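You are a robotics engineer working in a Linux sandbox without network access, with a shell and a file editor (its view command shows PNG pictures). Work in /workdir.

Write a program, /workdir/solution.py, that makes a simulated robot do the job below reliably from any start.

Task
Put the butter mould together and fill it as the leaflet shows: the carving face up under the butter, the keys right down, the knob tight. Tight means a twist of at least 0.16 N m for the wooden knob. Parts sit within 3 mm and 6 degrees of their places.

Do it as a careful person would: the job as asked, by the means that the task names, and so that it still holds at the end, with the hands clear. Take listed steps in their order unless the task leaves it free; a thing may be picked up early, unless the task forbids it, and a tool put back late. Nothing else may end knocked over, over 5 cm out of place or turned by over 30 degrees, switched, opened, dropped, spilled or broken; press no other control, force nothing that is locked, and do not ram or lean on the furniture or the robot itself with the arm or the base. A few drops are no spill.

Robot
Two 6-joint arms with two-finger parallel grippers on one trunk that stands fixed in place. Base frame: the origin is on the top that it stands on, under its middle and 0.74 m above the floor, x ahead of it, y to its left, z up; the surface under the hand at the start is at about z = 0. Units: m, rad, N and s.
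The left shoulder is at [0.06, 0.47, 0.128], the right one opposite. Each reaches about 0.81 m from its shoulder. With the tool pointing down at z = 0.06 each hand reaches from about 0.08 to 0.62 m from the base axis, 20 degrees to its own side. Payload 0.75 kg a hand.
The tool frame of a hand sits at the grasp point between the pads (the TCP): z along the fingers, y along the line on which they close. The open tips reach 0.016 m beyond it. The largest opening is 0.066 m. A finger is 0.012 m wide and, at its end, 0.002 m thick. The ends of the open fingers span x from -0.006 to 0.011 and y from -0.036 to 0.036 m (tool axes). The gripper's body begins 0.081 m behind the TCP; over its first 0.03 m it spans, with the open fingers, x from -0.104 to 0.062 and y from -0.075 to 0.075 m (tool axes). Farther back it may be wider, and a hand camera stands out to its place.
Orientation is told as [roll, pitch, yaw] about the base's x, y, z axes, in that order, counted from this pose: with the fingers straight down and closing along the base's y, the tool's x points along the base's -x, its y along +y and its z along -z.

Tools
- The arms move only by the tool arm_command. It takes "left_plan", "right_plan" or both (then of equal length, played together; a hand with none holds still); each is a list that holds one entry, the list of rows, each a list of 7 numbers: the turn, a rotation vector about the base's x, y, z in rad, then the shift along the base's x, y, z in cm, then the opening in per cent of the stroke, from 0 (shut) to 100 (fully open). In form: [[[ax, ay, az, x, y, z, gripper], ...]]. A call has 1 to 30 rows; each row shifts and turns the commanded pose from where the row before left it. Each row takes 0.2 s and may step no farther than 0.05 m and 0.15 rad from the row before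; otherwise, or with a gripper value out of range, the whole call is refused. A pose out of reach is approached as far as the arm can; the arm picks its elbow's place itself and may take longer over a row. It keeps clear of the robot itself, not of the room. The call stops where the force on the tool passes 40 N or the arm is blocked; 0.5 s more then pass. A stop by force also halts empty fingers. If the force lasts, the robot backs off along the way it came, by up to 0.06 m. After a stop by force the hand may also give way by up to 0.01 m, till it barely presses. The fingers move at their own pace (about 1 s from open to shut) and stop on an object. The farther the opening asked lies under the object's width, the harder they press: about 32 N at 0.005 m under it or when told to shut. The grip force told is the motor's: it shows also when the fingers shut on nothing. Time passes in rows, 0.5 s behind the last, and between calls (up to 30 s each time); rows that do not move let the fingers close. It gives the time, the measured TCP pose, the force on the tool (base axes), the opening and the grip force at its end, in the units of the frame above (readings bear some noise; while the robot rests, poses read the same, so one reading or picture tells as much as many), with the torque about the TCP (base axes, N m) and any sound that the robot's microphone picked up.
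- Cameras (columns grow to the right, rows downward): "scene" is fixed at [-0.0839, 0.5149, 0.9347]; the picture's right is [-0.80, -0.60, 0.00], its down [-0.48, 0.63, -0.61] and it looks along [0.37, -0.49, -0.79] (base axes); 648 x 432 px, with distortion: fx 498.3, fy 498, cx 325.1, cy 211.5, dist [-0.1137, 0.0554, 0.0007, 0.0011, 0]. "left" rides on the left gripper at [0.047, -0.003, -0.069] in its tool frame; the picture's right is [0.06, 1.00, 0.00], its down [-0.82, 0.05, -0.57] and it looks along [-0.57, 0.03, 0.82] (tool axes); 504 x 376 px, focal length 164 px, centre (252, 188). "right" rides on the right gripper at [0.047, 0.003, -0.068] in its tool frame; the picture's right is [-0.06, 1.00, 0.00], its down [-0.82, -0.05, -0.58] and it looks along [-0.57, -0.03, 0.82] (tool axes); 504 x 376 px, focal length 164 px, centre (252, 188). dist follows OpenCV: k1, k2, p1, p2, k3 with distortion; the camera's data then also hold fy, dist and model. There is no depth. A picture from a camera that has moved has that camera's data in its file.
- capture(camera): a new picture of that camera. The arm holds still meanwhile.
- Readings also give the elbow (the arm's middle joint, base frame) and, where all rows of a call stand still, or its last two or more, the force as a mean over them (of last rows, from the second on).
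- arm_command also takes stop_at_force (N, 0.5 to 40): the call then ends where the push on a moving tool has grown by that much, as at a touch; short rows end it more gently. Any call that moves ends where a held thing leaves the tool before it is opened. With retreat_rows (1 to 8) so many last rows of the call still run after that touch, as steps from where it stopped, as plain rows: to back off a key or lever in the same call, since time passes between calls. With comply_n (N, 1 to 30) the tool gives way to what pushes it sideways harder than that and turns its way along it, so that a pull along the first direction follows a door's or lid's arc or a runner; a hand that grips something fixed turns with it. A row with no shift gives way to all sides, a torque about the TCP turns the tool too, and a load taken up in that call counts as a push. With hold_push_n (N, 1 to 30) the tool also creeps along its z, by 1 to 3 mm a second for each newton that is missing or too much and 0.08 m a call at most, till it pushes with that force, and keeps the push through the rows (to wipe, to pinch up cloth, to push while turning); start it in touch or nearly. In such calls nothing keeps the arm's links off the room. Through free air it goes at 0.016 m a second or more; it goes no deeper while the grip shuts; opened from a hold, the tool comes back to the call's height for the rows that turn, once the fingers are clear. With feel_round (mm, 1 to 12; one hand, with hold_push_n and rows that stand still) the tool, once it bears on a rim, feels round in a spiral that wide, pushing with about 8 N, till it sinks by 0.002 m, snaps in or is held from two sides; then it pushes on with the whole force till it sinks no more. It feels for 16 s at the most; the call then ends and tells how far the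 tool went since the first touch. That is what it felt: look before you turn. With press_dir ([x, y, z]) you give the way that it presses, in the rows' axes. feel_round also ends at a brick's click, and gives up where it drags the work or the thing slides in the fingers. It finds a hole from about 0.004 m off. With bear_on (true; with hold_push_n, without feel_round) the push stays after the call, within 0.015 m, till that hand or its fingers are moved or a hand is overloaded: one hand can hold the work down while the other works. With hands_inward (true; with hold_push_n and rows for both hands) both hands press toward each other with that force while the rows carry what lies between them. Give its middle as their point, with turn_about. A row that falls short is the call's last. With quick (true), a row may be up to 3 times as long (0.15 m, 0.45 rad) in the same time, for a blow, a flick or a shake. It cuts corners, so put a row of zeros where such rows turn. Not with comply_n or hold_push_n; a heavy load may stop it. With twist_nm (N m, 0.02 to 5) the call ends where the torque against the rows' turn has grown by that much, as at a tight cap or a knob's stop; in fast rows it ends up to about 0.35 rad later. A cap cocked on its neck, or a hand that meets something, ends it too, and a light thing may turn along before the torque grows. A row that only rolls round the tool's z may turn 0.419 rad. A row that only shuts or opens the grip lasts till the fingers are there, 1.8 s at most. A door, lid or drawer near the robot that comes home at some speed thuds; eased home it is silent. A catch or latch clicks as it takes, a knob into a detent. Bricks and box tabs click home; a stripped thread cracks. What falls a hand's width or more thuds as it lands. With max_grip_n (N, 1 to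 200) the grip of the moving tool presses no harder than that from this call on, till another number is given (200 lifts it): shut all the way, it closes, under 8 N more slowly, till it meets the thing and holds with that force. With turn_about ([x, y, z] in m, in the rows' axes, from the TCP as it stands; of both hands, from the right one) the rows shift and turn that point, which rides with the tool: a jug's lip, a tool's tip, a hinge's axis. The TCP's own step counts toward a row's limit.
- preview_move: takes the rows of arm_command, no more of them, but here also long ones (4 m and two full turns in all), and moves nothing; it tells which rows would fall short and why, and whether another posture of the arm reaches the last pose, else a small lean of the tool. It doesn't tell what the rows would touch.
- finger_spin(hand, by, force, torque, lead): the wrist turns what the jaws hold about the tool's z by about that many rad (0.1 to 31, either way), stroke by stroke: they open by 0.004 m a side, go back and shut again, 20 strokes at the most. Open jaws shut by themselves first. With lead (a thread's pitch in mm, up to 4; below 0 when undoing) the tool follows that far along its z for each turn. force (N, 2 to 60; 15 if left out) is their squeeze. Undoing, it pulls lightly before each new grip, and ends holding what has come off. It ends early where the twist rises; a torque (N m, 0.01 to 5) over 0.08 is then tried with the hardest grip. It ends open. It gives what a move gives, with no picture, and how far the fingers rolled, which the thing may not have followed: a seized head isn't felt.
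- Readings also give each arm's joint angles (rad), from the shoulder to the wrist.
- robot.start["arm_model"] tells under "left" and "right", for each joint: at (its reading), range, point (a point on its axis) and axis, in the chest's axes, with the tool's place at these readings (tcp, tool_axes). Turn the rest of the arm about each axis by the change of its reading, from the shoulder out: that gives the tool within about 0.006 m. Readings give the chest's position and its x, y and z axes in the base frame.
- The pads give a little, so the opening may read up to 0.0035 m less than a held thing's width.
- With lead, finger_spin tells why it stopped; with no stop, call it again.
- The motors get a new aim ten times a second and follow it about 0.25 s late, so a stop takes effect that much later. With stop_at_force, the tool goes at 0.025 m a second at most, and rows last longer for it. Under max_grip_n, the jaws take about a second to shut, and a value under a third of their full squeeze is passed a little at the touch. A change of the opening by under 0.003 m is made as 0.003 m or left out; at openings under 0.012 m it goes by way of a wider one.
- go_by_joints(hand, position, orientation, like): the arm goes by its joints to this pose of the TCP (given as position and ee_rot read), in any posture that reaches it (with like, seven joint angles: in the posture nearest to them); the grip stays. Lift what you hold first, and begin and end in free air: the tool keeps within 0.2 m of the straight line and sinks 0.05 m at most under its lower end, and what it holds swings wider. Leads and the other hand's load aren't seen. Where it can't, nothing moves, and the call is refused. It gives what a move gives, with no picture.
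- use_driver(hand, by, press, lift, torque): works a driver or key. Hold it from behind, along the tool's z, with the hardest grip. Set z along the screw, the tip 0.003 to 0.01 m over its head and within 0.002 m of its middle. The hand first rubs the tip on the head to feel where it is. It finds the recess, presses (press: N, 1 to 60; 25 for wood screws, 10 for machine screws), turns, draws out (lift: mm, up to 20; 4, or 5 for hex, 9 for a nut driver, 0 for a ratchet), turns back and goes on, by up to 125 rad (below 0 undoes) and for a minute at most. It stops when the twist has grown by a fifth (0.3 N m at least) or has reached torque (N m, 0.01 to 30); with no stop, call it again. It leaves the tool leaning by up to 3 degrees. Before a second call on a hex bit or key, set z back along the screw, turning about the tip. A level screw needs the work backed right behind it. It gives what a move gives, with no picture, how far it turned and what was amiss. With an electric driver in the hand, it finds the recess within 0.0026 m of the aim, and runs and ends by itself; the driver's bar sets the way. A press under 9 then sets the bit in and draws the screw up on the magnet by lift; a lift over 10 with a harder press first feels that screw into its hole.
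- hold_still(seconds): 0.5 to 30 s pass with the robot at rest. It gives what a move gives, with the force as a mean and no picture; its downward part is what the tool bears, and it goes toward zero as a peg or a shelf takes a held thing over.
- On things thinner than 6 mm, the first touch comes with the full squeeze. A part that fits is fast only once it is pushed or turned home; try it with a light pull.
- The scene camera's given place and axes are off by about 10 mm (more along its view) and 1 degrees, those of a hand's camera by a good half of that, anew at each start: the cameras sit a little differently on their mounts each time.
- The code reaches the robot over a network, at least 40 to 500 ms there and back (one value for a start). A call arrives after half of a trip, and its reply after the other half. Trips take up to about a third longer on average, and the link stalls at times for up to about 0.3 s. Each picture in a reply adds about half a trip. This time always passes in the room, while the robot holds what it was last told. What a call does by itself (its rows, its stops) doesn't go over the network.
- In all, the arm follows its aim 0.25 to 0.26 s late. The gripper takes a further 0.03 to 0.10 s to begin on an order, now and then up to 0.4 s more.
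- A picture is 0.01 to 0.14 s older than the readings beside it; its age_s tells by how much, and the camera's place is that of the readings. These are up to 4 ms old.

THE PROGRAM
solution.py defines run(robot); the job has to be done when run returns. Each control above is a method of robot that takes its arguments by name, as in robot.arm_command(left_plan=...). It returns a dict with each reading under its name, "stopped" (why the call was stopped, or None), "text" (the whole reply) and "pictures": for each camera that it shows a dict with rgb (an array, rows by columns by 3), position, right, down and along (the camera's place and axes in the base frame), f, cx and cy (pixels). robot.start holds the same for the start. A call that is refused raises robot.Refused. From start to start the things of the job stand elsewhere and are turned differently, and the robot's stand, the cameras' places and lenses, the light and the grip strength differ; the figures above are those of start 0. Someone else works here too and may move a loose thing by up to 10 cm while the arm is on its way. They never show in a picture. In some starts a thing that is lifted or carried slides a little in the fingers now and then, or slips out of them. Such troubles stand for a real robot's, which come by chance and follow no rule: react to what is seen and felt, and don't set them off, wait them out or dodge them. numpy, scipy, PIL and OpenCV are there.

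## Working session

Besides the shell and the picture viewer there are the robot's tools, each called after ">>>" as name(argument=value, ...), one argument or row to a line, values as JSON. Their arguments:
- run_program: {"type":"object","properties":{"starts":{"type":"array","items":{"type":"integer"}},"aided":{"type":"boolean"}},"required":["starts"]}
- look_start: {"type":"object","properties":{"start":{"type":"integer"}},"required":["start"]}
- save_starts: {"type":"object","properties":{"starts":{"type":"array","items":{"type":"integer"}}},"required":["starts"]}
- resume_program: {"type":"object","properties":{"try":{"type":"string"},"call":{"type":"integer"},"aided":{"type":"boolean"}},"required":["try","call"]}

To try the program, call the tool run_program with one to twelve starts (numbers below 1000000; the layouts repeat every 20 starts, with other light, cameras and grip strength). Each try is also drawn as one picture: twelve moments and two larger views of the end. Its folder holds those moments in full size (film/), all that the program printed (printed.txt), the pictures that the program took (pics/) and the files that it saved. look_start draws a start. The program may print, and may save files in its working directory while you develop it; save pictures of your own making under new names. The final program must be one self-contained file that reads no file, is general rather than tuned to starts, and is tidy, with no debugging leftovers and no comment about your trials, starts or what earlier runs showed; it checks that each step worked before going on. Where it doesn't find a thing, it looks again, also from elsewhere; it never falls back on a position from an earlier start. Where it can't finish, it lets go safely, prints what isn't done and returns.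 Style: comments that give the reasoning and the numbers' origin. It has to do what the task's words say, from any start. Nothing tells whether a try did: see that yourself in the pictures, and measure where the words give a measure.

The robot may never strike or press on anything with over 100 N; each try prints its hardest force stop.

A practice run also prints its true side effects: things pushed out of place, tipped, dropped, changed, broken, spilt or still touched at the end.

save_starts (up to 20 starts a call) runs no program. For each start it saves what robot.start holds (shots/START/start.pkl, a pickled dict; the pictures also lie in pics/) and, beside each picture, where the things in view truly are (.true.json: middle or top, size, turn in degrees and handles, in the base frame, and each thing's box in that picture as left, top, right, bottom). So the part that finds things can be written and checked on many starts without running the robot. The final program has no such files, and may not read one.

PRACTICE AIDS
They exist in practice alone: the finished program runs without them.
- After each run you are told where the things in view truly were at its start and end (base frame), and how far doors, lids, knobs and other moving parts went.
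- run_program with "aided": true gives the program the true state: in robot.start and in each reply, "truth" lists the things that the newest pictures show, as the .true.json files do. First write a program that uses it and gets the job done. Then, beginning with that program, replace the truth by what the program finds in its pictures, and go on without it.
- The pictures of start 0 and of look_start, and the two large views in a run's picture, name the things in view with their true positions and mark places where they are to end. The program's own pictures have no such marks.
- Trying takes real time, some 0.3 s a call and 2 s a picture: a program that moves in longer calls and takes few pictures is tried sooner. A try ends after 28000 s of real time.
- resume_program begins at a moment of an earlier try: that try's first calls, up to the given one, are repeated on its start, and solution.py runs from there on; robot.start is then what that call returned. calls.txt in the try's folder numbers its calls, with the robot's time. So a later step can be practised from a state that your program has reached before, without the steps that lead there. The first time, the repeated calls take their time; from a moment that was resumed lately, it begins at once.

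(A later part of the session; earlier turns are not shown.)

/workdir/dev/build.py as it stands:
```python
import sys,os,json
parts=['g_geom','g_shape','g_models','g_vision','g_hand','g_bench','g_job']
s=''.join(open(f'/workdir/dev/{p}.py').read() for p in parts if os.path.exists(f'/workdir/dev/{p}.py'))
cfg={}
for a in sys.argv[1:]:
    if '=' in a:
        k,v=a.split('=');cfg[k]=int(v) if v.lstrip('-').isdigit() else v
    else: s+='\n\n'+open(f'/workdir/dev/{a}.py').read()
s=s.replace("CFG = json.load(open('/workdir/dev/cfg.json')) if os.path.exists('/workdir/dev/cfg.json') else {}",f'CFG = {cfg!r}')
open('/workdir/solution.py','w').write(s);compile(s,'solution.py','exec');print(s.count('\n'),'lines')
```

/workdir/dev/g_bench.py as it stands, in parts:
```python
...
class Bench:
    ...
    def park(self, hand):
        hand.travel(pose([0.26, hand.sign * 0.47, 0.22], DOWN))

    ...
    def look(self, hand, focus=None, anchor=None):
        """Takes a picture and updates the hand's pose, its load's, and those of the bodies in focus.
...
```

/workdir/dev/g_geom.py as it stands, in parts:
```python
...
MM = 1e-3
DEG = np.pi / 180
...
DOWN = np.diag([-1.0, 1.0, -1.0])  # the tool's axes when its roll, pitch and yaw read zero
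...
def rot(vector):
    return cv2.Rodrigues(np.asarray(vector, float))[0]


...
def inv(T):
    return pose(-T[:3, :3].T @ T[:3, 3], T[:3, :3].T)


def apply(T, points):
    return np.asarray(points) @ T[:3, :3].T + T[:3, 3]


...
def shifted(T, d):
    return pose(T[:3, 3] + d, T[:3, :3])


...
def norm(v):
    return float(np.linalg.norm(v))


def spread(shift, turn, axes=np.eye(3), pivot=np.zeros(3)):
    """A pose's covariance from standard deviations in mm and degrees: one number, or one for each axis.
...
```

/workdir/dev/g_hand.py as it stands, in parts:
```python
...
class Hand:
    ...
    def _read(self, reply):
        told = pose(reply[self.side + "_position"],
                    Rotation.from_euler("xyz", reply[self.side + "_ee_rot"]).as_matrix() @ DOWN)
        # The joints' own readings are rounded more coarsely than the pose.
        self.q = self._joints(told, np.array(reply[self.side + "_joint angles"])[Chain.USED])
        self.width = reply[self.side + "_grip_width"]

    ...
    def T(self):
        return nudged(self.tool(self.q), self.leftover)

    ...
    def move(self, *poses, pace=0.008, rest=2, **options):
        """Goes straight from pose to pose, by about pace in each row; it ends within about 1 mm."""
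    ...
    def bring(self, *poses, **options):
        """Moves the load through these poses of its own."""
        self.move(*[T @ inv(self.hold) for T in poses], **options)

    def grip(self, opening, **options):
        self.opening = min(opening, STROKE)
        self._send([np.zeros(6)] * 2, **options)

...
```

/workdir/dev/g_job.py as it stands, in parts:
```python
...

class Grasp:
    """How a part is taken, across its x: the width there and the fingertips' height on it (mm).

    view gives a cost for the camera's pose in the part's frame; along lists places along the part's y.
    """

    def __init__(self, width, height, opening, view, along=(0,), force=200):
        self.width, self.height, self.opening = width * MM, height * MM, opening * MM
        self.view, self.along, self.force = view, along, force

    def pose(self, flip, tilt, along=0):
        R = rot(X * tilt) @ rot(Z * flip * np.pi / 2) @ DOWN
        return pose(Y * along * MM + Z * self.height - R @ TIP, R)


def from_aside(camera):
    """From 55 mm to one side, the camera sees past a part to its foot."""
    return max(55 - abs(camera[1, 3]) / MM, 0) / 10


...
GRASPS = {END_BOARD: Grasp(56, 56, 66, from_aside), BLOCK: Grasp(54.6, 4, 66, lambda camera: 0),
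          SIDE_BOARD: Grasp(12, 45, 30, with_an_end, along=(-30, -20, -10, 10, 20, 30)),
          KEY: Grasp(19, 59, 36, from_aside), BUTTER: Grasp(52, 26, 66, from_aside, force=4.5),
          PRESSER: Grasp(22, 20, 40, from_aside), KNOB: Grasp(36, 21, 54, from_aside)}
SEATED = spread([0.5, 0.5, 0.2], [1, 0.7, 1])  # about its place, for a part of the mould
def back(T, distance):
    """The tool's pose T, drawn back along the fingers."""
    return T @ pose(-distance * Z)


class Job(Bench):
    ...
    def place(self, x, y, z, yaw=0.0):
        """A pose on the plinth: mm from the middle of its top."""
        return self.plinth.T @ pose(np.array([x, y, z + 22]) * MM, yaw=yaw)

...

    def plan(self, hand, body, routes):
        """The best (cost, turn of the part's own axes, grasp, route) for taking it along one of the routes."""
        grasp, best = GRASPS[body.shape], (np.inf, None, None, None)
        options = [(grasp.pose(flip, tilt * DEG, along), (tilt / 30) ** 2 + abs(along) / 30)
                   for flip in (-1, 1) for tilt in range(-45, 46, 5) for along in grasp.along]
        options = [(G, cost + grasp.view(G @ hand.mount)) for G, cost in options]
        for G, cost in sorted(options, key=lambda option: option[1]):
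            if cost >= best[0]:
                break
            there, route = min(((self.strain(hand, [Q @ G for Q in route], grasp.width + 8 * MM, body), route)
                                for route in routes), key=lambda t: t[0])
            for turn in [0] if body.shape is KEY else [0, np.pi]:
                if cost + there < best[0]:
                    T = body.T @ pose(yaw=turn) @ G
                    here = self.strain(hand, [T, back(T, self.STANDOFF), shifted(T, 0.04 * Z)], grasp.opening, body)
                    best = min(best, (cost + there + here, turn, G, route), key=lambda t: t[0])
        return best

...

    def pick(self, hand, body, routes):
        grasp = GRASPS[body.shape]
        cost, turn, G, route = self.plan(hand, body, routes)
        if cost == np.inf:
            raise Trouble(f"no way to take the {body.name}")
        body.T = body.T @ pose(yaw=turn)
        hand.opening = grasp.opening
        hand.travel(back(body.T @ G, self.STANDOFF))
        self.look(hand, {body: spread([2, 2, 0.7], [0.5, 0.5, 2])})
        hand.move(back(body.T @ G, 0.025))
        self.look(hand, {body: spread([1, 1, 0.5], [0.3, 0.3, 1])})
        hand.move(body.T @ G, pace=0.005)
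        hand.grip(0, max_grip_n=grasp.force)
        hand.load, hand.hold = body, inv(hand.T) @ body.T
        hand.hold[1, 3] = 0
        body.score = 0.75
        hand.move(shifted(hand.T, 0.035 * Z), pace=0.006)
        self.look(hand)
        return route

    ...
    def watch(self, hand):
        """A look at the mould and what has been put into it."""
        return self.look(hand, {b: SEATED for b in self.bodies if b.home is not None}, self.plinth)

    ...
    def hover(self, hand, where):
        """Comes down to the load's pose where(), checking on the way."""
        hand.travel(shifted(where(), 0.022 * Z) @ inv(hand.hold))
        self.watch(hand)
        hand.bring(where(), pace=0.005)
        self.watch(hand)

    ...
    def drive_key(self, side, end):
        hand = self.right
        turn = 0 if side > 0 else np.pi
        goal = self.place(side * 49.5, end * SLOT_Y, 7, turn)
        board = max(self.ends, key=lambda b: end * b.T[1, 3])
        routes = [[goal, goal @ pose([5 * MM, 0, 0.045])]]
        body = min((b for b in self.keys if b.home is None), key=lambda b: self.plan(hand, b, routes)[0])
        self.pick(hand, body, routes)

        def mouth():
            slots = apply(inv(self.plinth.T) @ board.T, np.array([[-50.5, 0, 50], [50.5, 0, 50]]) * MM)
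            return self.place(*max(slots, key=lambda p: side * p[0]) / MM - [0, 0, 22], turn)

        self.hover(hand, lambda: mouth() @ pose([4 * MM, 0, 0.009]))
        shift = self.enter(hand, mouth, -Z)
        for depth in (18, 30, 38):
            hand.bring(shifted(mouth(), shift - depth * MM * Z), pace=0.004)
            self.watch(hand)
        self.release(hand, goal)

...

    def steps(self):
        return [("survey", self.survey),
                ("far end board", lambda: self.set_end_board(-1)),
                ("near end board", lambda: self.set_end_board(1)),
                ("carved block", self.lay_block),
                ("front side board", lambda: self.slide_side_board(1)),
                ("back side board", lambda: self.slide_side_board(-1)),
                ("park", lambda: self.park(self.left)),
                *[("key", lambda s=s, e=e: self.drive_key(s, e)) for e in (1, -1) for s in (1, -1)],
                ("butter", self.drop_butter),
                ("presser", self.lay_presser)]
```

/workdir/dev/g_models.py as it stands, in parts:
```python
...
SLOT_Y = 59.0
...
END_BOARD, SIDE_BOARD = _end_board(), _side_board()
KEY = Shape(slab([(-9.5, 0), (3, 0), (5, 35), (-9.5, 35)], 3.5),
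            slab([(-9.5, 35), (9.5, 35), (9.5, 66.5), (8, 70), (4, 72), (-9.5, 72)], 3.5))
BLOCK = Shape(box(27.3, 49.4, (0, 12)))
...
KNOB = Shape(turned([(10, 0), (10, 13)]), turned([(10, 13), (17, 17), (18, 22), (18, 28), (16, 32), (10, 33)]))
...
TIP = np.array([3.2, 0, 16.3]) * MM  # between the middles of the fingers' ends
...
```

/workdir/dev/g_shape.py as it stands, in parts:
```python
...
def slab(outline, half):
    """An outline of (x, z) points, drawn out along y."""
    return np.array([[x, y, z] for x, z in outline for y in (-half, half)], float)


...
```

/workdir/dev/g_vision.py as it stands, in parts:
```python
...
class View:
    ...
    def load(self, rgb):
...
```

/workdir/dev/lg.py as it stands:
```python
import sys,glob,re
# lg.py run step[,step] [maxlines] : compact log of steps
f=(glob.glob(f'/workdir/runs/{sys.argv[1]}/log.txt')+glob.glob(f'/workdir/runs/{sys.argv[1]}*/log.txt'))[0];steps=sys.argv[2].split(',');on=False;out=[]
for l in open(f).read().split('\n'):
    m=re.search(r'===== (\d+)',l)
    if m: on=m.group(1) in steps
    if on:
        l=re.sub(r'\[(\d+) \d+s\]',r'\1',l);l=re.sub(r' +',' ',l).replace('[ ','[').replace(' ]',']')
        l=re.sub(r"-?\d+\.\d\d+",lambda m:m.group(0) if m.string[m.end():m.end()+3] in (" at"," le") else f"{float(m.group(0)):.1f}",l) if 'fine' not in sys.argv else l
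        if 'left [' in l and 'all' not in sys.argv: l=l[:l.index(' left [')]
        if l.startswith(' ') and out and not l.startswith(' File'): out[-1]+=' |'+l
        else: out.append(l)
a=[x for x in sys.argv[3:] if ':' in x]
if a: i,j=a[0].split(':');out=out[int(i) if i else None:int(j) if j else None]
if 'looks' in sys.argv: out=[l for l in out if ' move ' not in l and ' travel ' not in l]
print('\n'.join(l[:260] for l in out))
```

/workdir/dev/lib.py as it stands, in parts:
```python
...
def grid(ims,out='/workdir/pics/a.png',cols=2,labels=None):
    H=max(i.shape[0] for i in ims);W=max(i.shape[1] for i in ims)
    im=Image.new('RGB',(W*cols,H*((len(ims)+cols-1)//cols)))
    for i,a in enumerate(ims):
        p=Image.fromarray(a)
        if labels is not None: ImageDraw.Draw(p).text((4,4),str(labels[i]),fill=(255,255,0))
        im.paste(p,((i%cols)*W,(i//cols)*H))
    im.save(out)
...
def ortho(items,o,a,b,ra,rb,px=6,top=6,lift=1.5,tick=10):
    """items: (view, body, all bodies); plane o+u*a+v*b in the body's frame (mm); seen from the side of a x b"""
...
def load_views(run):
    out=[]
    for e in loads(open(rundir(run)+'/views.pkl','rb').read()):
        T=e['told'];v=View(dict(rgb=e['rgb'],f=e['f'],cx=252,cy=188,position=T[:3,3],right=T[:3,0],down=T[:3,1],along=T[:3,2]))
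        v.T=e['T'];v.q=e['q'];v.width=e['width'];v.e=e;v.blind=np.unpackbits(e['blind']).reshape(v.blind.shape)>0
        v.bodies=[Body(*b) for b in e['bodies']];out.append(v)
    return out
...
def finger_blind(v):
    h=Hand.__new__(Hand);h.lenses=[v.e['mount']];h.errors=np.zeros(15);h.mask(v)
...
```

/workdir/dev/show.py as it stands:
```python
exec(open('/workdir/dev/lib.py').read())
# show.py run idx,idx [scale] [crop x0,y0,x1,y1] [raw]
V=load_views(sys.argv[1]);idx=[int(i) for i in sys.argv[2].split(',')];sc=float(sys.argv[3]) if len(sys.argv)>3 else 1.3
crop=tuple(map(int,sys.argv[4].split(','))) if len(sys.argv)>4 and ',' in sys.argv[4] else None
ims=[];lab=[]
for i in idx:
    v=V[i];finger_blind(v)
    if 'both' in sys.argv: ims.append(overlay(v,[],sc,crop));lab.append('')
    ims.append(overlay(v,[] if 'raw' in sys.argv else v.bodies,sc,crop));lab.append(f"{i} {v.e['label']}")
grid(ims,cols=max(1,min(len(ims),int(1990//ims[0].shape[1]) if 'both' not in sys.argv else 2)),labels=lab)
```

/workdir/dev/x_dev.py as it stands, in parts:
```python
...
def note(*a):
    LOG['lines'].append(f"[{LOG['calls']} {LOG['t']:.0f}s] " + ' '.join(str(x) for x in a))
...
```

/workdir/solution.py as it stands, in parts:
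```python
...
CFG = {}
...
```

View /workdir/runs/022_start1/film.png

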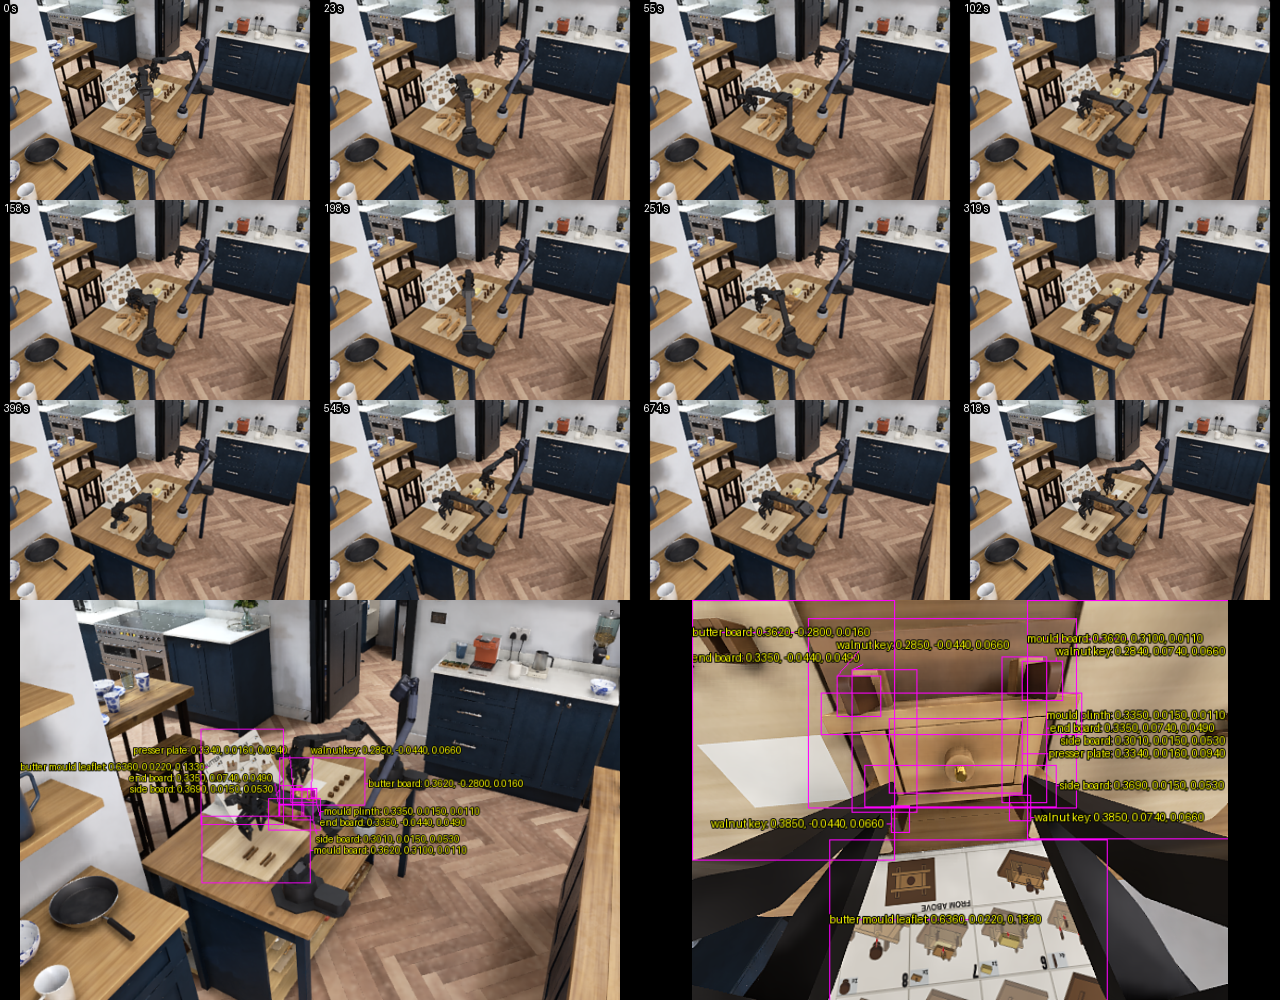

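```bash
cd /workdir; grep -n "SOUND\|STOP" runs/022_start*/log.txt | head; python3 dev/lg.py 022_start1 5 8: | cut -c1-210; python3 dev/lg.py 022_start1 7 | cut -c1-200
```

```text
157 grip 0 -> 0.0 25.4
158 move l off [0.2 2.5 -2.6] [0.3 0.3 -0.1] q2 2.2 F [0.2, -0.8, -5.6]
159 look#63 0.88 | load 0.84 at [14.7 368.5 21.4] [-1.7 1.5 0.0] tips [-0.6 -28.0 44.7] [-33.4 -0.4 -0.1]
160 travel l off [-0.4 -1.9 -0.9] [-0.3 -0.2 0.1] q2 1.7 F [-3.5, 5.1, 0.0]
161 look#64 0.80 | load 0.83 at [-82.4 -1.8 29.3] [0.9 -0.5 -4.1] tips [-0.5 -26.8 45.3] [-34.4 -0.2 0.1] | e 0.82 at [0.1 0.0 0.0 0.1 0.0 0.4] | e 0.25 at [-0.0 0. -0. -0.0 -0.0 -0.]
162 move l off [1.1 1.9 -2.3] [0.3 -0.1 0.2] q2 1.8 F [-1.3, -0.3, 2.1]
163 look#65 0.82 | load 0.86 at [-79.5 2.5 4.4] [0.1 -0.5 -4.0] tips [-0.5 -26.5 45.6] [-34.3 -0.0 0.2] | e 0.83 at [-0.2 -0.5 0.1 0.2 -0.2 0.2] | e 0.37 at [0.1 -0.0 -0. 0.1 -0. -0.1]
164 move l off [1.2 -1.4 3.4] [-0.7 -0.3 0.3] q2 1.8 F [1.6, 0.6, 10.0]
165 look#66 0.84 | load 0.86 at [-80.2 0.1 0.5] [-0.5 -0.1 -3.1] tips [-0.5 -26.5 45.7] [-34.3 -0. 0.2] | e 0.83 at [0.1 0.2 0.0 0.5 0.1 0.7] | e 0.20 at [-0.2 -0. -0. -0.0 -0.2 0.1]
166 move l off [-1.9 0.6 -0.2] [-0.0 0.2 -0.0] q2 1.8 F [-0.8, 0.2, 1.5]
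167 move l off [-4.1 1.3 -0.1] [0.1 0.5 -0.2] q2 1.8 F [-6.6, 6.3, -0.2]
168 look#67 0.83 | load 0.86 at [-73.5 1.8 -0.2] [-0.1 0.6 -4.2] tips [-0.3 -25.3 46.4] [-34.8 -0.1 0.4] | e 0.82 at [0.4 -0.3 -0.1 0.3 -0.3 0.6] | e 0.20 at [0. 0. 0. -0.3 0.0 0.1]
169 move l off [-0.2 0.8 -0.5] [0.2 0.3 -0.1] q2 1.8 F [6.3, -7.2, -2.9]
170 move l off [-3.8 1.3 -0.3] [0.1 0.2 -0.1] q2 1.8 F [-8.0, 7.3, 1.5]
171 look#68 0.82 | load 0.85 at [-72.9 2.1 -0.2] [0.1 0.3 -4.1] tips [-0.3 -25.3 46.4] [-34.8 -0.1 0.4] | e 0.83 at [0.4 0.0 -0.1 0.5 -0.1 0.6] | e 0.22 at [0. -0.1 -0.0 0.2 -0.1 0.2]
172 move l off [0.2 1.2 -0.5] [0.1 -0.2 0.3] q2 1.8 F [6.0, -7.5, -2.9]
173 move l off [-3.5 1.9 -0.3] [0.2 0.3 0.2] q2 1.8 F [-6.1, 7.7, 0.3]
174 look#69 0.81 | load 0.85 at [-72.6 0.9 -0.4] [0.1 0.5 -3.6] tips [-0.3 -25.3 46.4] [-34.8 -0.1 0.4] | e 0.79 at [0.0 0. -0.0 0.4 0.3 0.5] | e 0.25 at [0. -0.1 -0. -0.1 -0.0 0.3]
175 move l off [1.1 1.5 -0.8] [0.3 0.1 0.1] q2 1.8 F [6.3, -7.7, -1.2]
176 move l off [-4.0 1.4 -0.9] [0.2 0.7 -0.0] q2 1.8 F [-7.4, 8.4, -0.4]
177 look#70 0.81 | load 0.84 at [-73.1 1.1 0.2] [0.1 0.8 -4.0] tips [-0.3 -25.3 46.4] [-34.8 -0.1 0.4] | e 0.83 at [0.7 -0.2 -0.1 0.1 -0.2 0.7] | e 0.28 at [0. 0.0 0. -0.2 0.0 -0.0]
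178 move l off [3.9 0.3 -0.4] [0.0 -0.4 -0.1] q2 1.8 F [6.5, -8.2, -1.6]
179 move l off [-4.2 0.6 -0.7] [-0.2 0.5 -0.1] q2 1.8 F [-6.8, 7.9, 0.5]
180 look#71 0.81 | load 0.87 at [-72.7 -0.0 -0.6] [-0.6 0.5 -3.3] tips [-0.2 -25.7 46.3] [-34.6 -0.1 -0.3] | e 0.79 at [0.1 -0.3 -0.1 0.1 0.2 0.4] | e 0.24 at [0. -0.1 -0.0 0.3 -0.1 0.4]
181 move l off [1.5 0.6 -1.2] [-0.1 -0.3 0.1] q2 1.8 F [6.0, -9.2, -2.0]
182 move l off [-1.6 1.2 -0.7] [-0.1 0.2 0.1] q2 1.8 F [-5.7, 6.5, -0.5]
183 look#72 0.83 | load 0.88 at [-70.5 0.3 0.3] [-0.0 0.3 -3.7] tips [-0.2 -25.7 46.3] [-34.6 -0.1 -0.3] | e 0.81 at [0.1 -0.1 -0.0 0.3 0.0 0.6] | e 0.26 at [0. 0.1 0.0 -0.6 0.2 -0.5]
183 entered [-0. -0. 0.]
184 move l off [-2.4 1.3 -1.1] [0.4 0.3 -0.1] q2 1.7 F [-5.0, 6.4, -0.4]
185 look#73 0.81 | load 0.87 at [-63.9 -0.1 -0.4] [0.2 0.1 -3.6] tips [-0.2 -25.7 46.3] [-34.6 -0.1 -0.3] | e 0.83 at [0.1 -0.1 -0.0 0.4 -0.0 -0.0] | e 0.32 at [0. 0.1 0.0 -0.7 0.2 -0.3]
185 entered [-0. -0. 0.]
186 move l off [-0.8 0.5 -0.4] [0.1 -0.1 -0.3] q2 1.7 F [-4.6, 7.3, 0.2]
187 look#74 0.82 | load 0.86 at [-52.5 -0.1 0.4] [-0.6 -0.1 -0.5] tips [-0.3 -26.2 46.0] [-33.8 -0.1 -0.0] | e 0.80 at [0.2 -0.3 0.1 0.3 0.8 -0.6] | e 0.46 at [0.1 0.1 0.0 -0.8 0.3 -0.3]
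188 move l off [-2.5 1.0 -0.4] [0.2 0.2 -0.1] q2 1.7 F [-6.0, 5.9, -1.8]
189 look#75 0.82 | load 0.86 at [-44.9 0.9 0.2] [0.3 0.2 -0.2] tips [-0.3 -26.2 46.0] [-33.8 -0.1 -0.0] | e 0.77 at [-0.1 -0.0 -0.0 -0.8 0.8 -0.9] | e 0.58 at [0.2 0.2 0.0 -1.3 0.8 -1.2]
190 move l off [-1.5 0.5 -0.5] [0.3 0.1 -0.1] q2 1.7 F [-5.7, 6.7, -1.9]
191 look#76 0.83 | load 0.85 at [-35.1 0.8 0.3] [0.4 0.2 -0.2] tips [-0.3 -26.2 46.0] [-33.8 -0.1 -0.0] | e 0.80 at [0.5 -0.1 0.0 -0.6 0.0 -0.5] | e 0.41 at [0. 0.2 0.0 -1.6 0.4 -0.7]
192 move l off [-2.2 -1. 0.5] [-0.1 0.3 0.1] q2 1.7 F [-2.4, 1.2, 0.9]
193 look#77 0.83 | load 0.85 at [-32.9 -1.3 0.7] [-0.7 -0.3 -0.1] tips [-0.5 -26.2 45.7] [-33.4 0.3 0.3] | e 0.79 at [0.1 -0.7 0.1 0.3 1.2 0.3] | e 0.49 at [0. 0.0 0.0 -0.8 0.1 -0.0]
194 grip 0.0 -> 0.0 0.1
195 move l off [-0.2 0.8 -0.5] [0.2 -0. -0.1] q2 1.7 F [5.6, -8.3, -1.8]
196 travel l off [0.5 0.7 -0.8] [-0.1 -0.1 0.3] q2 0.8 F [-7.7, 12.6, -5.2]
197 look#78 0.79 | s 0.75 at [0.2 0.4 -0.0 -0.2 0.2 0.2] | s 0.81 at [-0.1 -0.2 0.1 0.4 -0.2 0.3] | e 0.80 at [0.3 0.2 -0.1 0.3 -0.3 0.4] | e 0.78 at [-0.1 0.1 -0.1 -0.1 -0.5 0.3] | c 0.53 at [1.0 -0.3 0.1 0.2 
198 ===== 7 key
198 plan right key 3.1 0 z [0. 0.5 -0.9] x [-0. -0.9 -0.5]
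198 plan right key 3.1 0 z [0. 0.5 -0.9] x [-0. -0.9 -0.5]
198 plan right key 3.1 0 z [0. 0.5 -0.9] x [-0. -0.9 -0.5]
198 plan right key 3.1 0 z [0. 0.5 -0.9] x [-0. -0.9 -0.5]
198 plan right key 3.1 0 z [0. 0.5 -0.9] x [-0. -0.9 -0.5]
199 travel r off [0.1 -1.1 -0.6] [0.3 -0.2 -0.1] q2 2.2 F [2.1, -0.6, 4.4]
200 look#79 0.84 | key 0.74 at [-85.3 -170.2 -11.9] [-0.1 0.1 -0.5]
201 move r off [-0.4 -1.3 -0.3] [0.0 -0.3 -0.0] q2 2.2 F [1.1, -0.1, 2.9]
202 look#80 0.81 | key 0.74 at [-85.4 -170.1 -11.9] [-0.1 0.2 -0.3]
203 move r off [0.3 0.2 -0.4] [0.4 -0.2 0.3] q2 2.3 F [-1.6, -3.8, 0.9]
204 grip 0 -> 0.0 25.5
205 move r off [0.3 -2.0 0.3] [-0.3 -0.2 -0.2] q2 2.2 F [-0.4, -0.5, -7.0]
206 look#81 0.83 | load 0.72 at [-84.8 -172.1 23.4] [-1.1 0.1 -0.6] tips [-0.1 0.0 58.0] [30.9 -0.6 -0.1]
207 travel r off [-1.5 0.2 -0.1] [-0.2 -0.2 0.] q2 0.7 F [-2.3, -3.8, 0.0]
208 look#82 0.82 | load 0.79 at [54.1 59.4 73.8] [0.1 0.2 0.1] tips [-0.2 -0.2 58.1] [30.5 -0.8 -0.1] | e 0.00 at [0. 0. 0. -0. 0. 0.] | e 0.80 at [-0.1 -0.1 -0.0 -0.6 -0.3 0.3]
209 move r off [-1.0 0.8 -0.0] [0.2 -0.1 0.2] q2 0.8 F [12.1, 14.6, 2.6]
210 look#83 0.82 | load 0.76 at [53.8 59.7 50.4] [0.1 -0. -0.0] tips [-0.2 -0.2 58.1] [30.5 -0.8 -0.1] | e 0.00 at [0. 0. 0. -0. 0. 0.] | e 0.75 at [0.3 -0.4 0.0 -0.6 -0.3 -0.3]
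211 move r off [-0.1 0.4 1.3] [0.2 -0.2 0.] q2 0.9 F [11.7, 14.4, 3.2]
212 look#84 0.82 | load 0.77 at [50.5 59.5 38.8] [0.3 -0.2 0.1] tips [-0.2 -0.2 58.2] [30.5 -0.8 -0.1] | e 0.00 at [0. 0. 0. -0. 0. 0.] | e 0.76 at [0.2 -0.1 0.1 -0.6 -0.4 0.]
212 entered [0. 0. 0.]
213 move r off [-0.3 0.1 -1.4] [0.2 -0.3 0.2] q2 0.9 F [3.1, 1.8, 3.5]
214 look#85 0.79 | load 0.71 at [49.9 59.3 22.1] [0.1 -0.2 0.2] tips [-0.2 -0.2 58.2] [30.5 -0.8 -0.1] | e 0.00 at [0. 0. 0. -0. 0. 0.] | e 0.79 at [0.1 -0.4 0.2 -0.8 0.2 0.1]
215 move r off [-1.0 0.0 -2.0] [0.1 -0.2 -0.0] q2 1.0 F [3.9, 4.2, 3.7]
216 look#86 0.79 | load 0.68 at [50.4 61.7 9.8] [2.9 -0.6 -0.1] tips [-0.3 -0.5 58.1] [27.8 -0.5 -0.2] | e 0.00 at [0. 0. 0. -0. 0. 0.] | e 0.79 at [-0.0 -0.3 0.1 -0.3 0.1 -0.2]
217 move r off [-0.2 1.3 4.4] [0.5 -0.4 -0.2] q2 0.9 F [-8.1, -12.1, 0.7]
218 look#87 0.79 | load 0.68 at [50.2 61.5 8.4] [1.6 -0.4 -0.1] tips [-0.4 -0.6 58.2] [26.7 -0.5 -0.2] | e 0.00 at [0. 0. 0. -0. 0. 0.] | e 0.79 at [-0.2 -0.2 0.1 0.0 -0.1 -0.7]
219 grip 0.0 -> 0.0 0.1
220 move r off [-0.4 0.2 -0.4] [0. -0.1 -0.0] q2 0.9 F [8.9, 12.1, 0.8]
221 travel r off [-1.3 0.3 -2.5] [-0.3 0.1 0.3] q2 0.7 F [-9.5, -13.6, -5.6]
222 look#88 0.79 | s 0.72 at [0.1 -0.3 -0.0 -0.1 0.1 0.2] | s 0.84 at [-0.5 -0.2 0.1 0.1 -0.2 0.2] | k 0.49 at [-0.0 0.1 -0. -0.2 -0.0 0.1] | e 0.80 at [0.0 0.1 -0.1 0.4 -0.5 0.1] | e 0.79 at [-0.5 0.
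```

```bash
cd /workdir && python3 dev/lg.py 022_start15 5 -14: | cut -c1-160 | head -8;  python3 dev/lg.py 022_start1 11,12 looks | cut -c1-150; python3 dev/show.py 022_start1 81,82,87 3.2 170,90,330,260 both
```

```text
178 move l off [-5.0 -4.7 1.7] [-0.3 0.1 -0.5] q2 0.9 F [-0.9, -5.1, 8.8]
179 look#73 0.74 | load 0.83 at [-34.6 -1.0 0.4] [-0.1 0.0 -0.3] tips [-0.3 28.2 42.8] [36. -0.5 0.5] | e 0.31 at [0.0 -0.2 0.0 0.6 0.3 0.8] | e 0.81 at [0.5 0.
180 grip 0.0 -> 0.0 0.0
180 Traceback (most recent call last):
 File "solution.py", line 1290, in run | note('=====', i, name); t = time.process_time(); step() | ~~~~^^
 File "solution.py", line 1210, in <lambda> | ("back side board", lambda: self.slide_side_board(-1)), | ~~~~~~~~~~~~~~~~~~~~~^^^^
 File "solution.py", line 1163, in slide_side_board | self.release(hand, goal) | ~~~~~~~~~~~~^^^^^^^^^^^^
 File "solution.py", line 1049, in release | hand.move(back(hand.T, 0.0)) | ~~~~~~~~~^^^^^^^^^^^^^^^^^^^^^
308 ===== 11 butter
308 plan right butter 1.5 0 z [0. 0.1 -1.] x [-0. -1. -0.1]
310 look#123 0.80 | butter 0.83 at [31.2 -210.6 -11.3] [0.1 -2.3 0.0]
312 look#124 0.78 | butter 0.83 at [31.2 -210.6 -11.4] [-0.4 -2.1 0.1]
314 grip 0 -> 0.1 3.9
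316 look#125 0.75 | load 0.72 at [28.4 -209.6 18.3] [1. -1.2 0.3] tips [-0.5 1.1 25.4] [3.3 -0.8 0.2]
318 look#126 0.73 | load 0.69 at [-1.7 3.3 90.6] [0.3 -0.0 0.1] tips [-0.5 1.1 25.4] [3.3 -0.8 0.2] | e 0.77 at [0.2 0.1 -0.1 0.1 0.2 0.0] | e 0.21 at
320 look#127 0.76 | load 0.76 at [-2.6 0.7 64.7] [0.3 0.3 0.] tips [-0.7 2.2 24.9] [2.8 -1. 0.7] | e 0.79 at [0.1 -0.7 -0.1 -0.7 0.2 0.3] | e 0.00 at 
322 look#128 0.78 | load 0.67 at [-0.9 0.7 55.3] [2.9 0.1 -0.1] tips [-1.0 2.3 23.6] [-0.1 -1.2 0.7] | e 0.79 at [0.1 -0.1 -0.1 0.3 0.1 0.1] | e 0.00 
322 entered [0. 0. 0.]
324 look#129 0.74 | load 0.77 at [-0.9 -2.0 38.2] [-0.8 -1.4 -0.1] tips [-1.1 2.8 25.9] [0.2 0.2 0.9] | e 0.73 at [0.1 -0.3 -0.2 0.3 0.2 0.1] | e 0.61
325 grip 0.1 -> 0.1 0.1
328 look#130 0.80 | s 0.78 at [0.4 0.0 0.0 0.0 0.3 -0.2] | s 0.84 at [0.0 0.1 0.1 0.4 -0.3 0.3] | k 0.59 at [0.2 0.1 0.0 -0.7 0.4 0.0] | k 0.71 at [-0
328 ===== 12 presser
328 plan right presser 0.1 0 z [0. 0.2 -1.0] x [-0. -1.0 -0.2]
331 look#131 0.82 | presser 0.79 at [-1.3 -346.4 -12.0] [0.2 0.5 20.0]
333 look#132 0.79 | presser 0.77 at [-0.9 -346.6 -11.1] [-0.1 0.5 20.0]
335 grip 0 -> 0.0 26.7
337 look#133 0.78 | load 0.74 at [-1.8 -347.1 22.0] [-1.1 -0.0 19.9] tips [-0.4 0.5 18.3] [10.7 0.0 -0.]
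339 look#134 0.76 | load 0.72 at [-2.4 0.5 89.0] [0.2 0.2 0.1] tips [-0.4 0.5 18.3] [10.7 0.0 -0.] | e 0.73 at [0.1 -0.0 -0.1 0.4 0.2 0.3] | e 0.62 at
341 look#135 0.76 | load 0.74 at [-1.8 0.9 66.8] [0. 0.1 0.3] tips [-0.4 0.5 18.3] [10.7 0.0 -0.0] | e 0.76 at [0.2 0.1 0.1 0.6 0.1 0.3] | e 0.55 at [
343 look#136 0.75 | load 0.72 at [-1.7 1.1 55.5] [0.1 -0.1 0.2] tips [-0.4 0.5 18.3] [10.7 0.0 -0.0] | e 0.77 at [0.0 -0.1 0.2 0.0 -0.0 0.3] | e 0.64 
343 entered [0. 0. 0.]
345 look#137 0.75 | load 0.70 at [-1.6 1.3 48.8] [0.5 -0.1 0.2] tips [-0.4 0.5 18.3] [10.7 0.0 -0.0] | e 0.77 at [0.2 -0.3 0.1 0.1 -0.4 0.2] | e 0.68 
346 grip 0.0 -> 0.0 0.0
349 look#138 0.80 | s 0.81 at [0.1 -0.0 0.0 0.1 0.5 -0.1] | s 0.82 at [-0.2 -0.0 0.1 0.3 -0.5 0.4] | k 0.54 at [0.2 0.1 0.0 -0.4 0.4 -0.0] | k 0.66 at
```

View /workdir/pics/a.png

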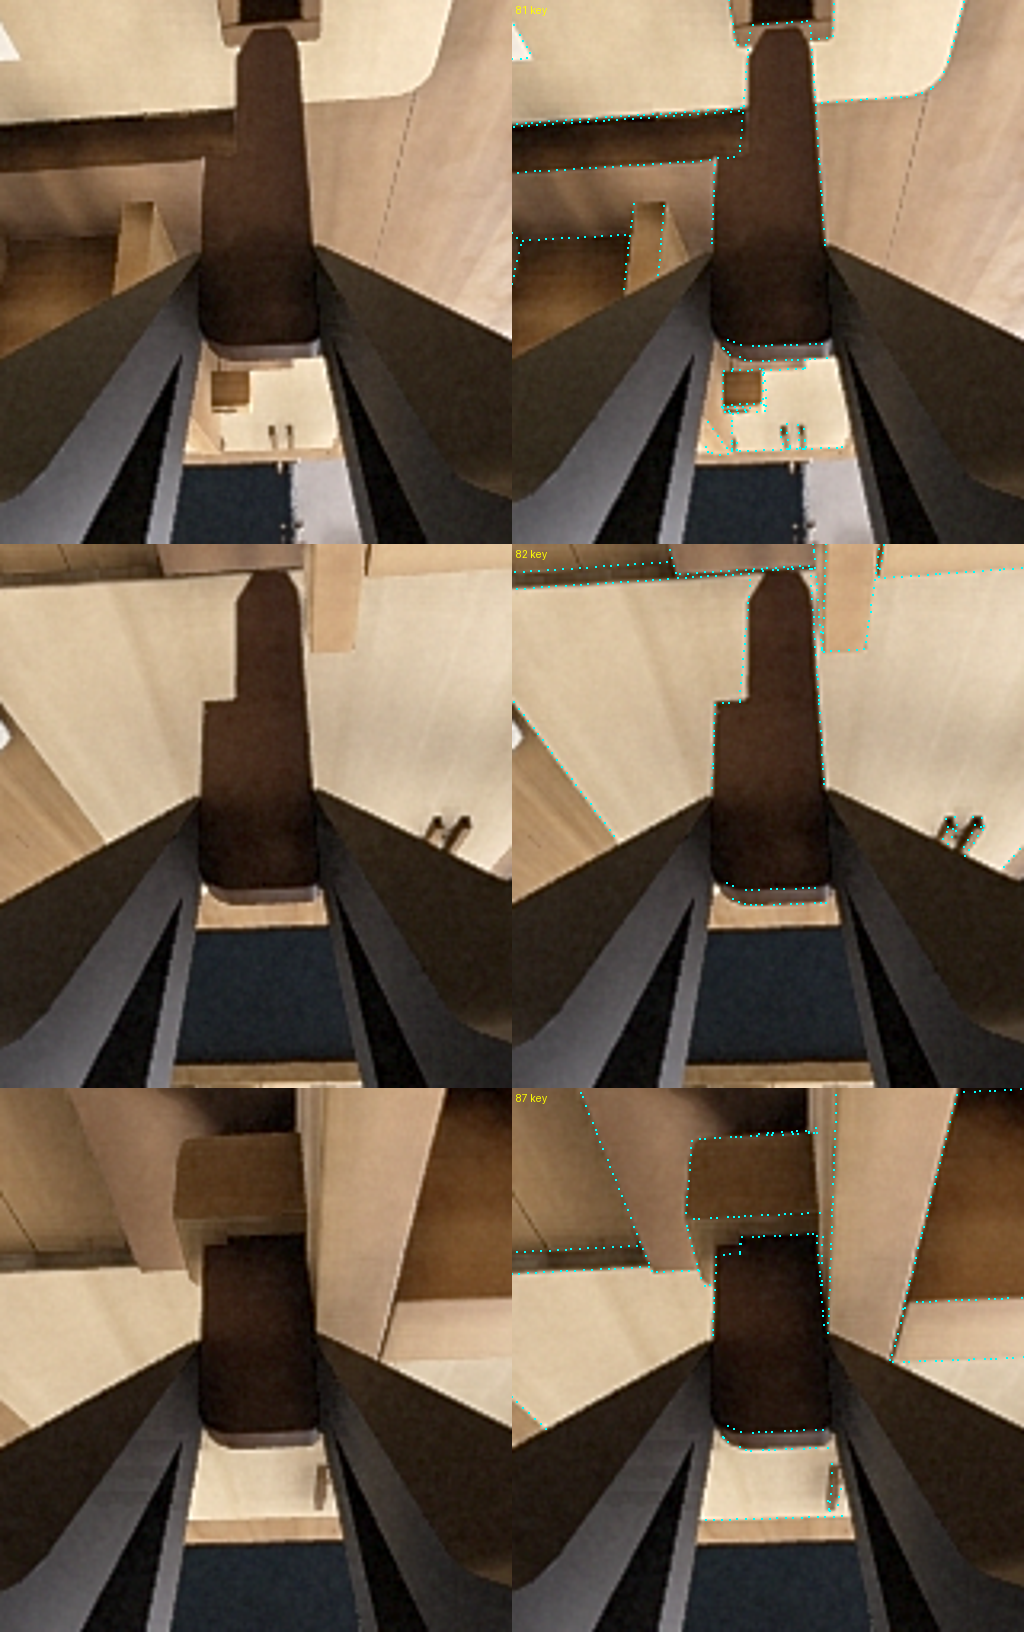

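```bash
cd /workdir && cat > dev/t13.py <<'EOF'
exec(open('/workdir/dev/lib.py').read())
V=load_views('022_start1');ims=[]
for v in V: v.sharp=True;finger_blind(v)
for i in (82,93,104):
    v=V[i]
    if v.e['load'] is None: print(i,'no load');continue
    b=v.bodies[v.e['load']];s=np.sign(apply(inv(b.T),v.T[:3,3])[1]);v.blind[:]=False
    ims.append(ortho([(v,b,[])],[0,s*3.5,0],[-s,0,0],[0,0,1],(-15,15),(-5,77),px=10,tick=5))
grid(ims,cols=4)
EOF
python3 dev/t13.py
```

```text
(no output)
```

View /workdir/pics/a.png

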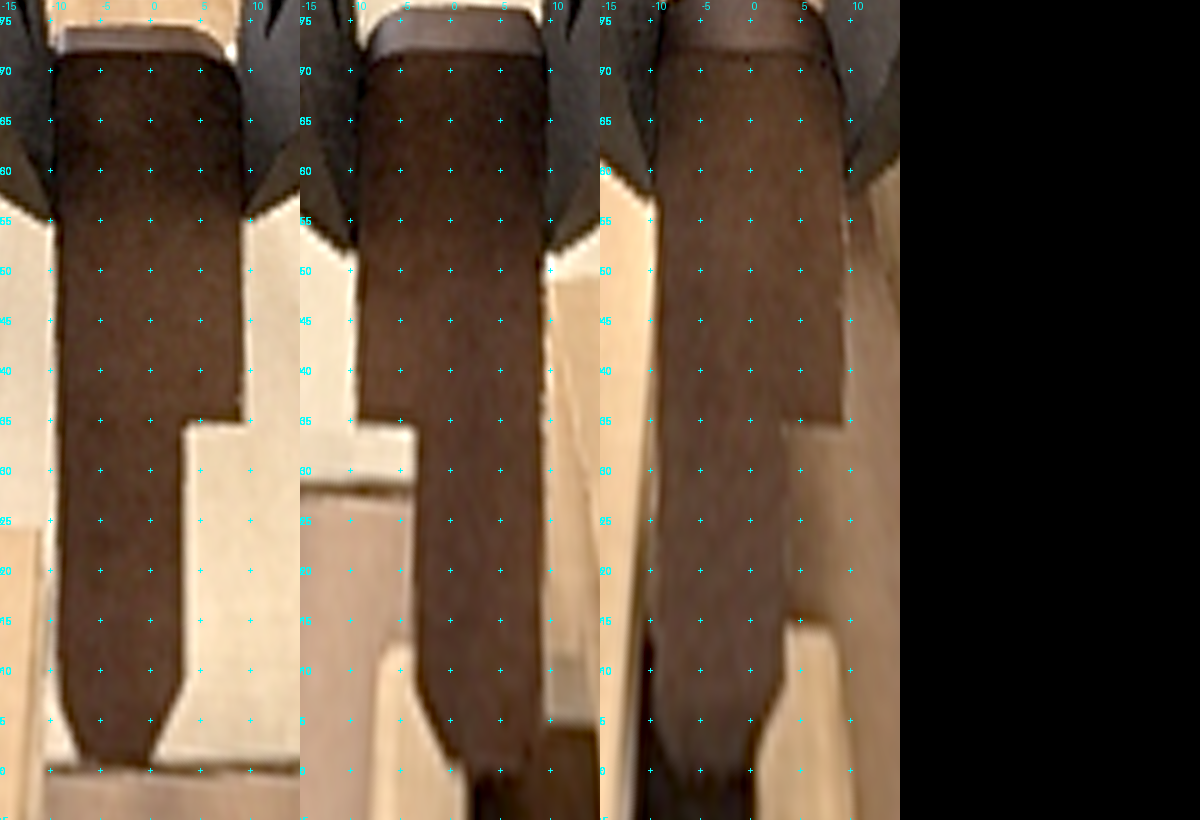

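```bash
cd /workdir && python3 - <<'EOF'
s=open('dev/g_models.py').read()
s=s.replace("slab([(-9.5, 0), (3, 0), (5, 35), (-9.5, 35)], 3.5)","slab([(-7.2, 0), (0, 0), (3.5, 8.5), (3.5, 34.5), (-9.5, 34.5), (-9.5, 8.5)], 3.5)")
s=s.replace("slab([(-9.5, 35), (9.5, 35), (9.5, 66.5)","slab([(-9.5, 34.5), (9.5, 34.5), (9.5, 66.5)")
open('dev/g_models.py','w').write(s)

s=open('dev/g_job.py').read()
a=s.index('class Grasp');b=s.index('def from_aside(')
s=s[:a]+'''class Grasp:
    """How a part is taken, across its x: the width there and the fingertips' height on it (mm).

    view gives a cost for the camera's pose in the part's frame; along lists places along the part's y,
    turns the turns (degrees) after which the part looks the same.
    """

    def __init__(self, width, height, opening, view, along=(0,), turns=(0, 180), force=200, tip=TIP):
        self.width, self.height, self.opening = width * MM, height * MM, opening * MM
        self.view, self.along, self.turns, self.force, self.tip = view, along, turns, force, tip

    def pose(self, flip, tilt, along=0):
        R = rot(X * tilt) @ rot(Z * flip * np.pi / 2) @ DOWN
        return pose(Y * along * MM + Z * self.height - R @ self.tip, R)


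'''+s[b:]
s=s.replace("KEY: Grasp(19, 59, 36, from_aside)","KEY: Grasp(19, 59, 36, from_aside, turns=[0])")
s=s.replace("KNOB: Grasp(36, 21, 54, from_aside)}","\n          KNOB: Grasp(36, 18, 56, lambda camera: 0, turns=range(0, 360, 30), tip=TIP * Z)}")
s=s.replace("def plan(self, hand, body, routes):","def plan(self, hand, body, routes, tilts=range(-45, 46, 5)):")
s=s.replace("for tilt in range(-45, 46, 5) for along","for tilt in tilts for along")
s=s.replace("for turn in [0] if body.shape is KEY else [0, np.pi]:","for turn in np.array(grasp.turns) * DEG:")
s=s.replace("def pick(self, hand, body, routes):","def pick(self, hand, body, routes, **options):").replace("cost, turn, G, route = self.plan(hand, body, routes)","cost, turn, G, route = self.plan(hand, body, routes, **options)")
s=s.replace("end * SLOT_Y, 7, turn)","end * SLOT_Y, 8, turn)")
s=s.replace('''    def steps(self):''','''    def hand_over(self, hand, body):
        """Stands a part on the free table in front of the plinth, where both arms reach it."""
        spots = [self.place(-135, y, -22, yaw * DEG) for y in (-40, 0, 40) for yaw in range(0, 360, 45)]
        spot = self.pick(hand, body, [[T, shifted(T, 0.04 * Z)] for T in spots])[0]
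        self.hover(hand, lambda: shifted(spot, 8 * MM * Z))
        hand.bring(shifted(spot, -1.5 * MM * Z), pace=0.003)
        self.watch(hand)
        hand.grip(GRASPS[body.shape].opening)
        hand.load = None
        hand.move(back(hand.T, 0.045))
        self.look(hand, {body: spread([1, 1, 0.5], [0.3, 0.3, 1])})
        self.park(hand)

    def screw_knob(self):
        """The wrist turns the knob, so the hand must stand upright over the stud."""
        body = self.knob
        routes = [[self.place(0, 0, z, yaw * DEG) for z in (84, 110)] for yaw in range(0, 360, 30)]
        hand = max(self.hands, key=lambda h: h.sign * self.plinth.T[1, 3])
        if self.plan(hand, body, routes, [0])[0] == np.inf:
            self.hand_over(self.right, body)
        R = self.pick(hand, body, routes, tilts=[0])[0][:3, :3]

        def stud():
            return pose(apply(self.presser.T, 44 * MM * Z), R)

        self.hover(hand, lambda: shifted(stud(), 7 * MM * Z))
        self.CHECK(hand, stud)

    def steps(self):''')
s=s.replace('''("presser", self.lay_presser)]''','''("presser", self.lay_presser),
                ("knob", self.screw_knob)]''')
open('dev/g_job.py','w').write(s)
EOF
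cat > dev/x_knob.py <<'EOF'
def _check(s, hand, stud):
    shift=np.zeros(3)
    for i in range(3):
        T=stud();hand.bring(shifted(T,shift-4*MM*Z),pace=0.0025);miss=(T-hand.T@hand.hold)[:3,3];s.watch(hand)
        off=(hand.load.T-stud())[:3,3];note('off',off/MM)
        if off[2]<-0.0015 or norm(off[:2])<0.0007: break
        shift+=0.5*miss*[1,1,0];hand.bring(shifted(stud(),shift+6*MM*Z),rest=1)
    for i in range(CFG.get('spins',4)):
        r=hand.robot.finger_spin(hand=hand.side,by=6.3,force=15,torque=0.22,lead=CFG.get('lead',15)/10);hand._read(r)
        if hand.load: hand.load.home=hand.load.T;hand.load=None
        s.look(hand,{s.knob:spread([1,1,4],[1,1,1])},s.plinth)
Job.CHECK=_check
EOF
python3 dev/build.py x_dev x_knob resume=022_start1 first=13
```

```text
1342 lines
```

>>> resume_program(
  try="022_start1",
  call=349,
  aided=true,
)

```text
start 1: the program ran to its end; ended at 940 s after 48 calls; force stops 0; side effects: none; picture: runs/023_start1/film.png
truly, at the start (base frame, m): mould plinth middle [0.335, 0.015, 0.011], turned -90.0 degrees; end board middle [0.302, 0.25, 0.045], turned -90.0 degrees; side board middle [0.262, 0.38, 0.041], turned -90.0 degrees; end board middle [0.302, 0.18, 0.045], turned -90.0 degrees; side board middle [0.347, 0.38, 0.041], turned -90.0 degrees; walnut key middle [0.25, -0.155, 0.046], turned -90.0 degrees; walnut key middle [0.25, -0.215, 0.046], turned -90.0 degrees; walnut key middle [0.25, -0.275, 0.046], turned -90.0 degrees; walnut key middle [0.25, -0.335, 0.046], turned -90.0 degrees; carved block middle [0.453, 0.277, 0.016], turned 24.0 degrees; butter block middle [0.365, -0.195, 0.029], turned -90.0 degrees; presser plate middle [0.334, -0.331, 0.032], turned -70.0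 degrees; wooden knob middle [0.472, -0.26, 0.027], turned -90.0 degrees; butter board middle [0.362, -0.28, 0.016], turned -90.0 degrees; mould board middle [0.362, 0.31, 0.011], turned -90.0 degrees; butter mould leaflet middle [0.636, 0.022, 0.133], turned -90.0 degrees
truly, at the end (base frame, m): mould plinth middle [0.335, 0.015, 0.011], turned -90.0 degrees; end board middle [0.335, -0.044, 0.049], turned -90.0 degrees; side board middle [0.369, 0.015, 0.053], turned -90.0 degrees; end board middle [0.335, 0.074, 0.049], turned -90.0 degrees; side board middle [0.301, 0.015, 0.053], turned -90.0 degrees; walnut key middle [0.385, 0.074, 0.066], turned -90.0 degrees; walnut key middle [0.285, 0.074, 0.066], turned 90.0 degrees; walnut key middle [0.385, -0.044, 0.066], turned -90.0 degrees; walnut key middle [0.285, -0.044, 0.066], turned 90.0 degrees; butter block middle [0.334, 0.013, 0.053], turned -90.0 degrees; presser plate middle [0.335, 0.015, 0.094], turned -90.0 degrees; wooden knob middle [0.368, 0.22, 0.026], turned -45.0 degrees; butter mould leaflet middle [0.636, 0.022, 0.133], turned -90.0 degrees; butter board middle [0.362, -0.28, 0.016], turned -90.0 degrees; mould board middle [0.362, 0.31, 0.011], turned -90.0 degrees
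13 knob from call 349 to 397 t 939 cpu 6
```

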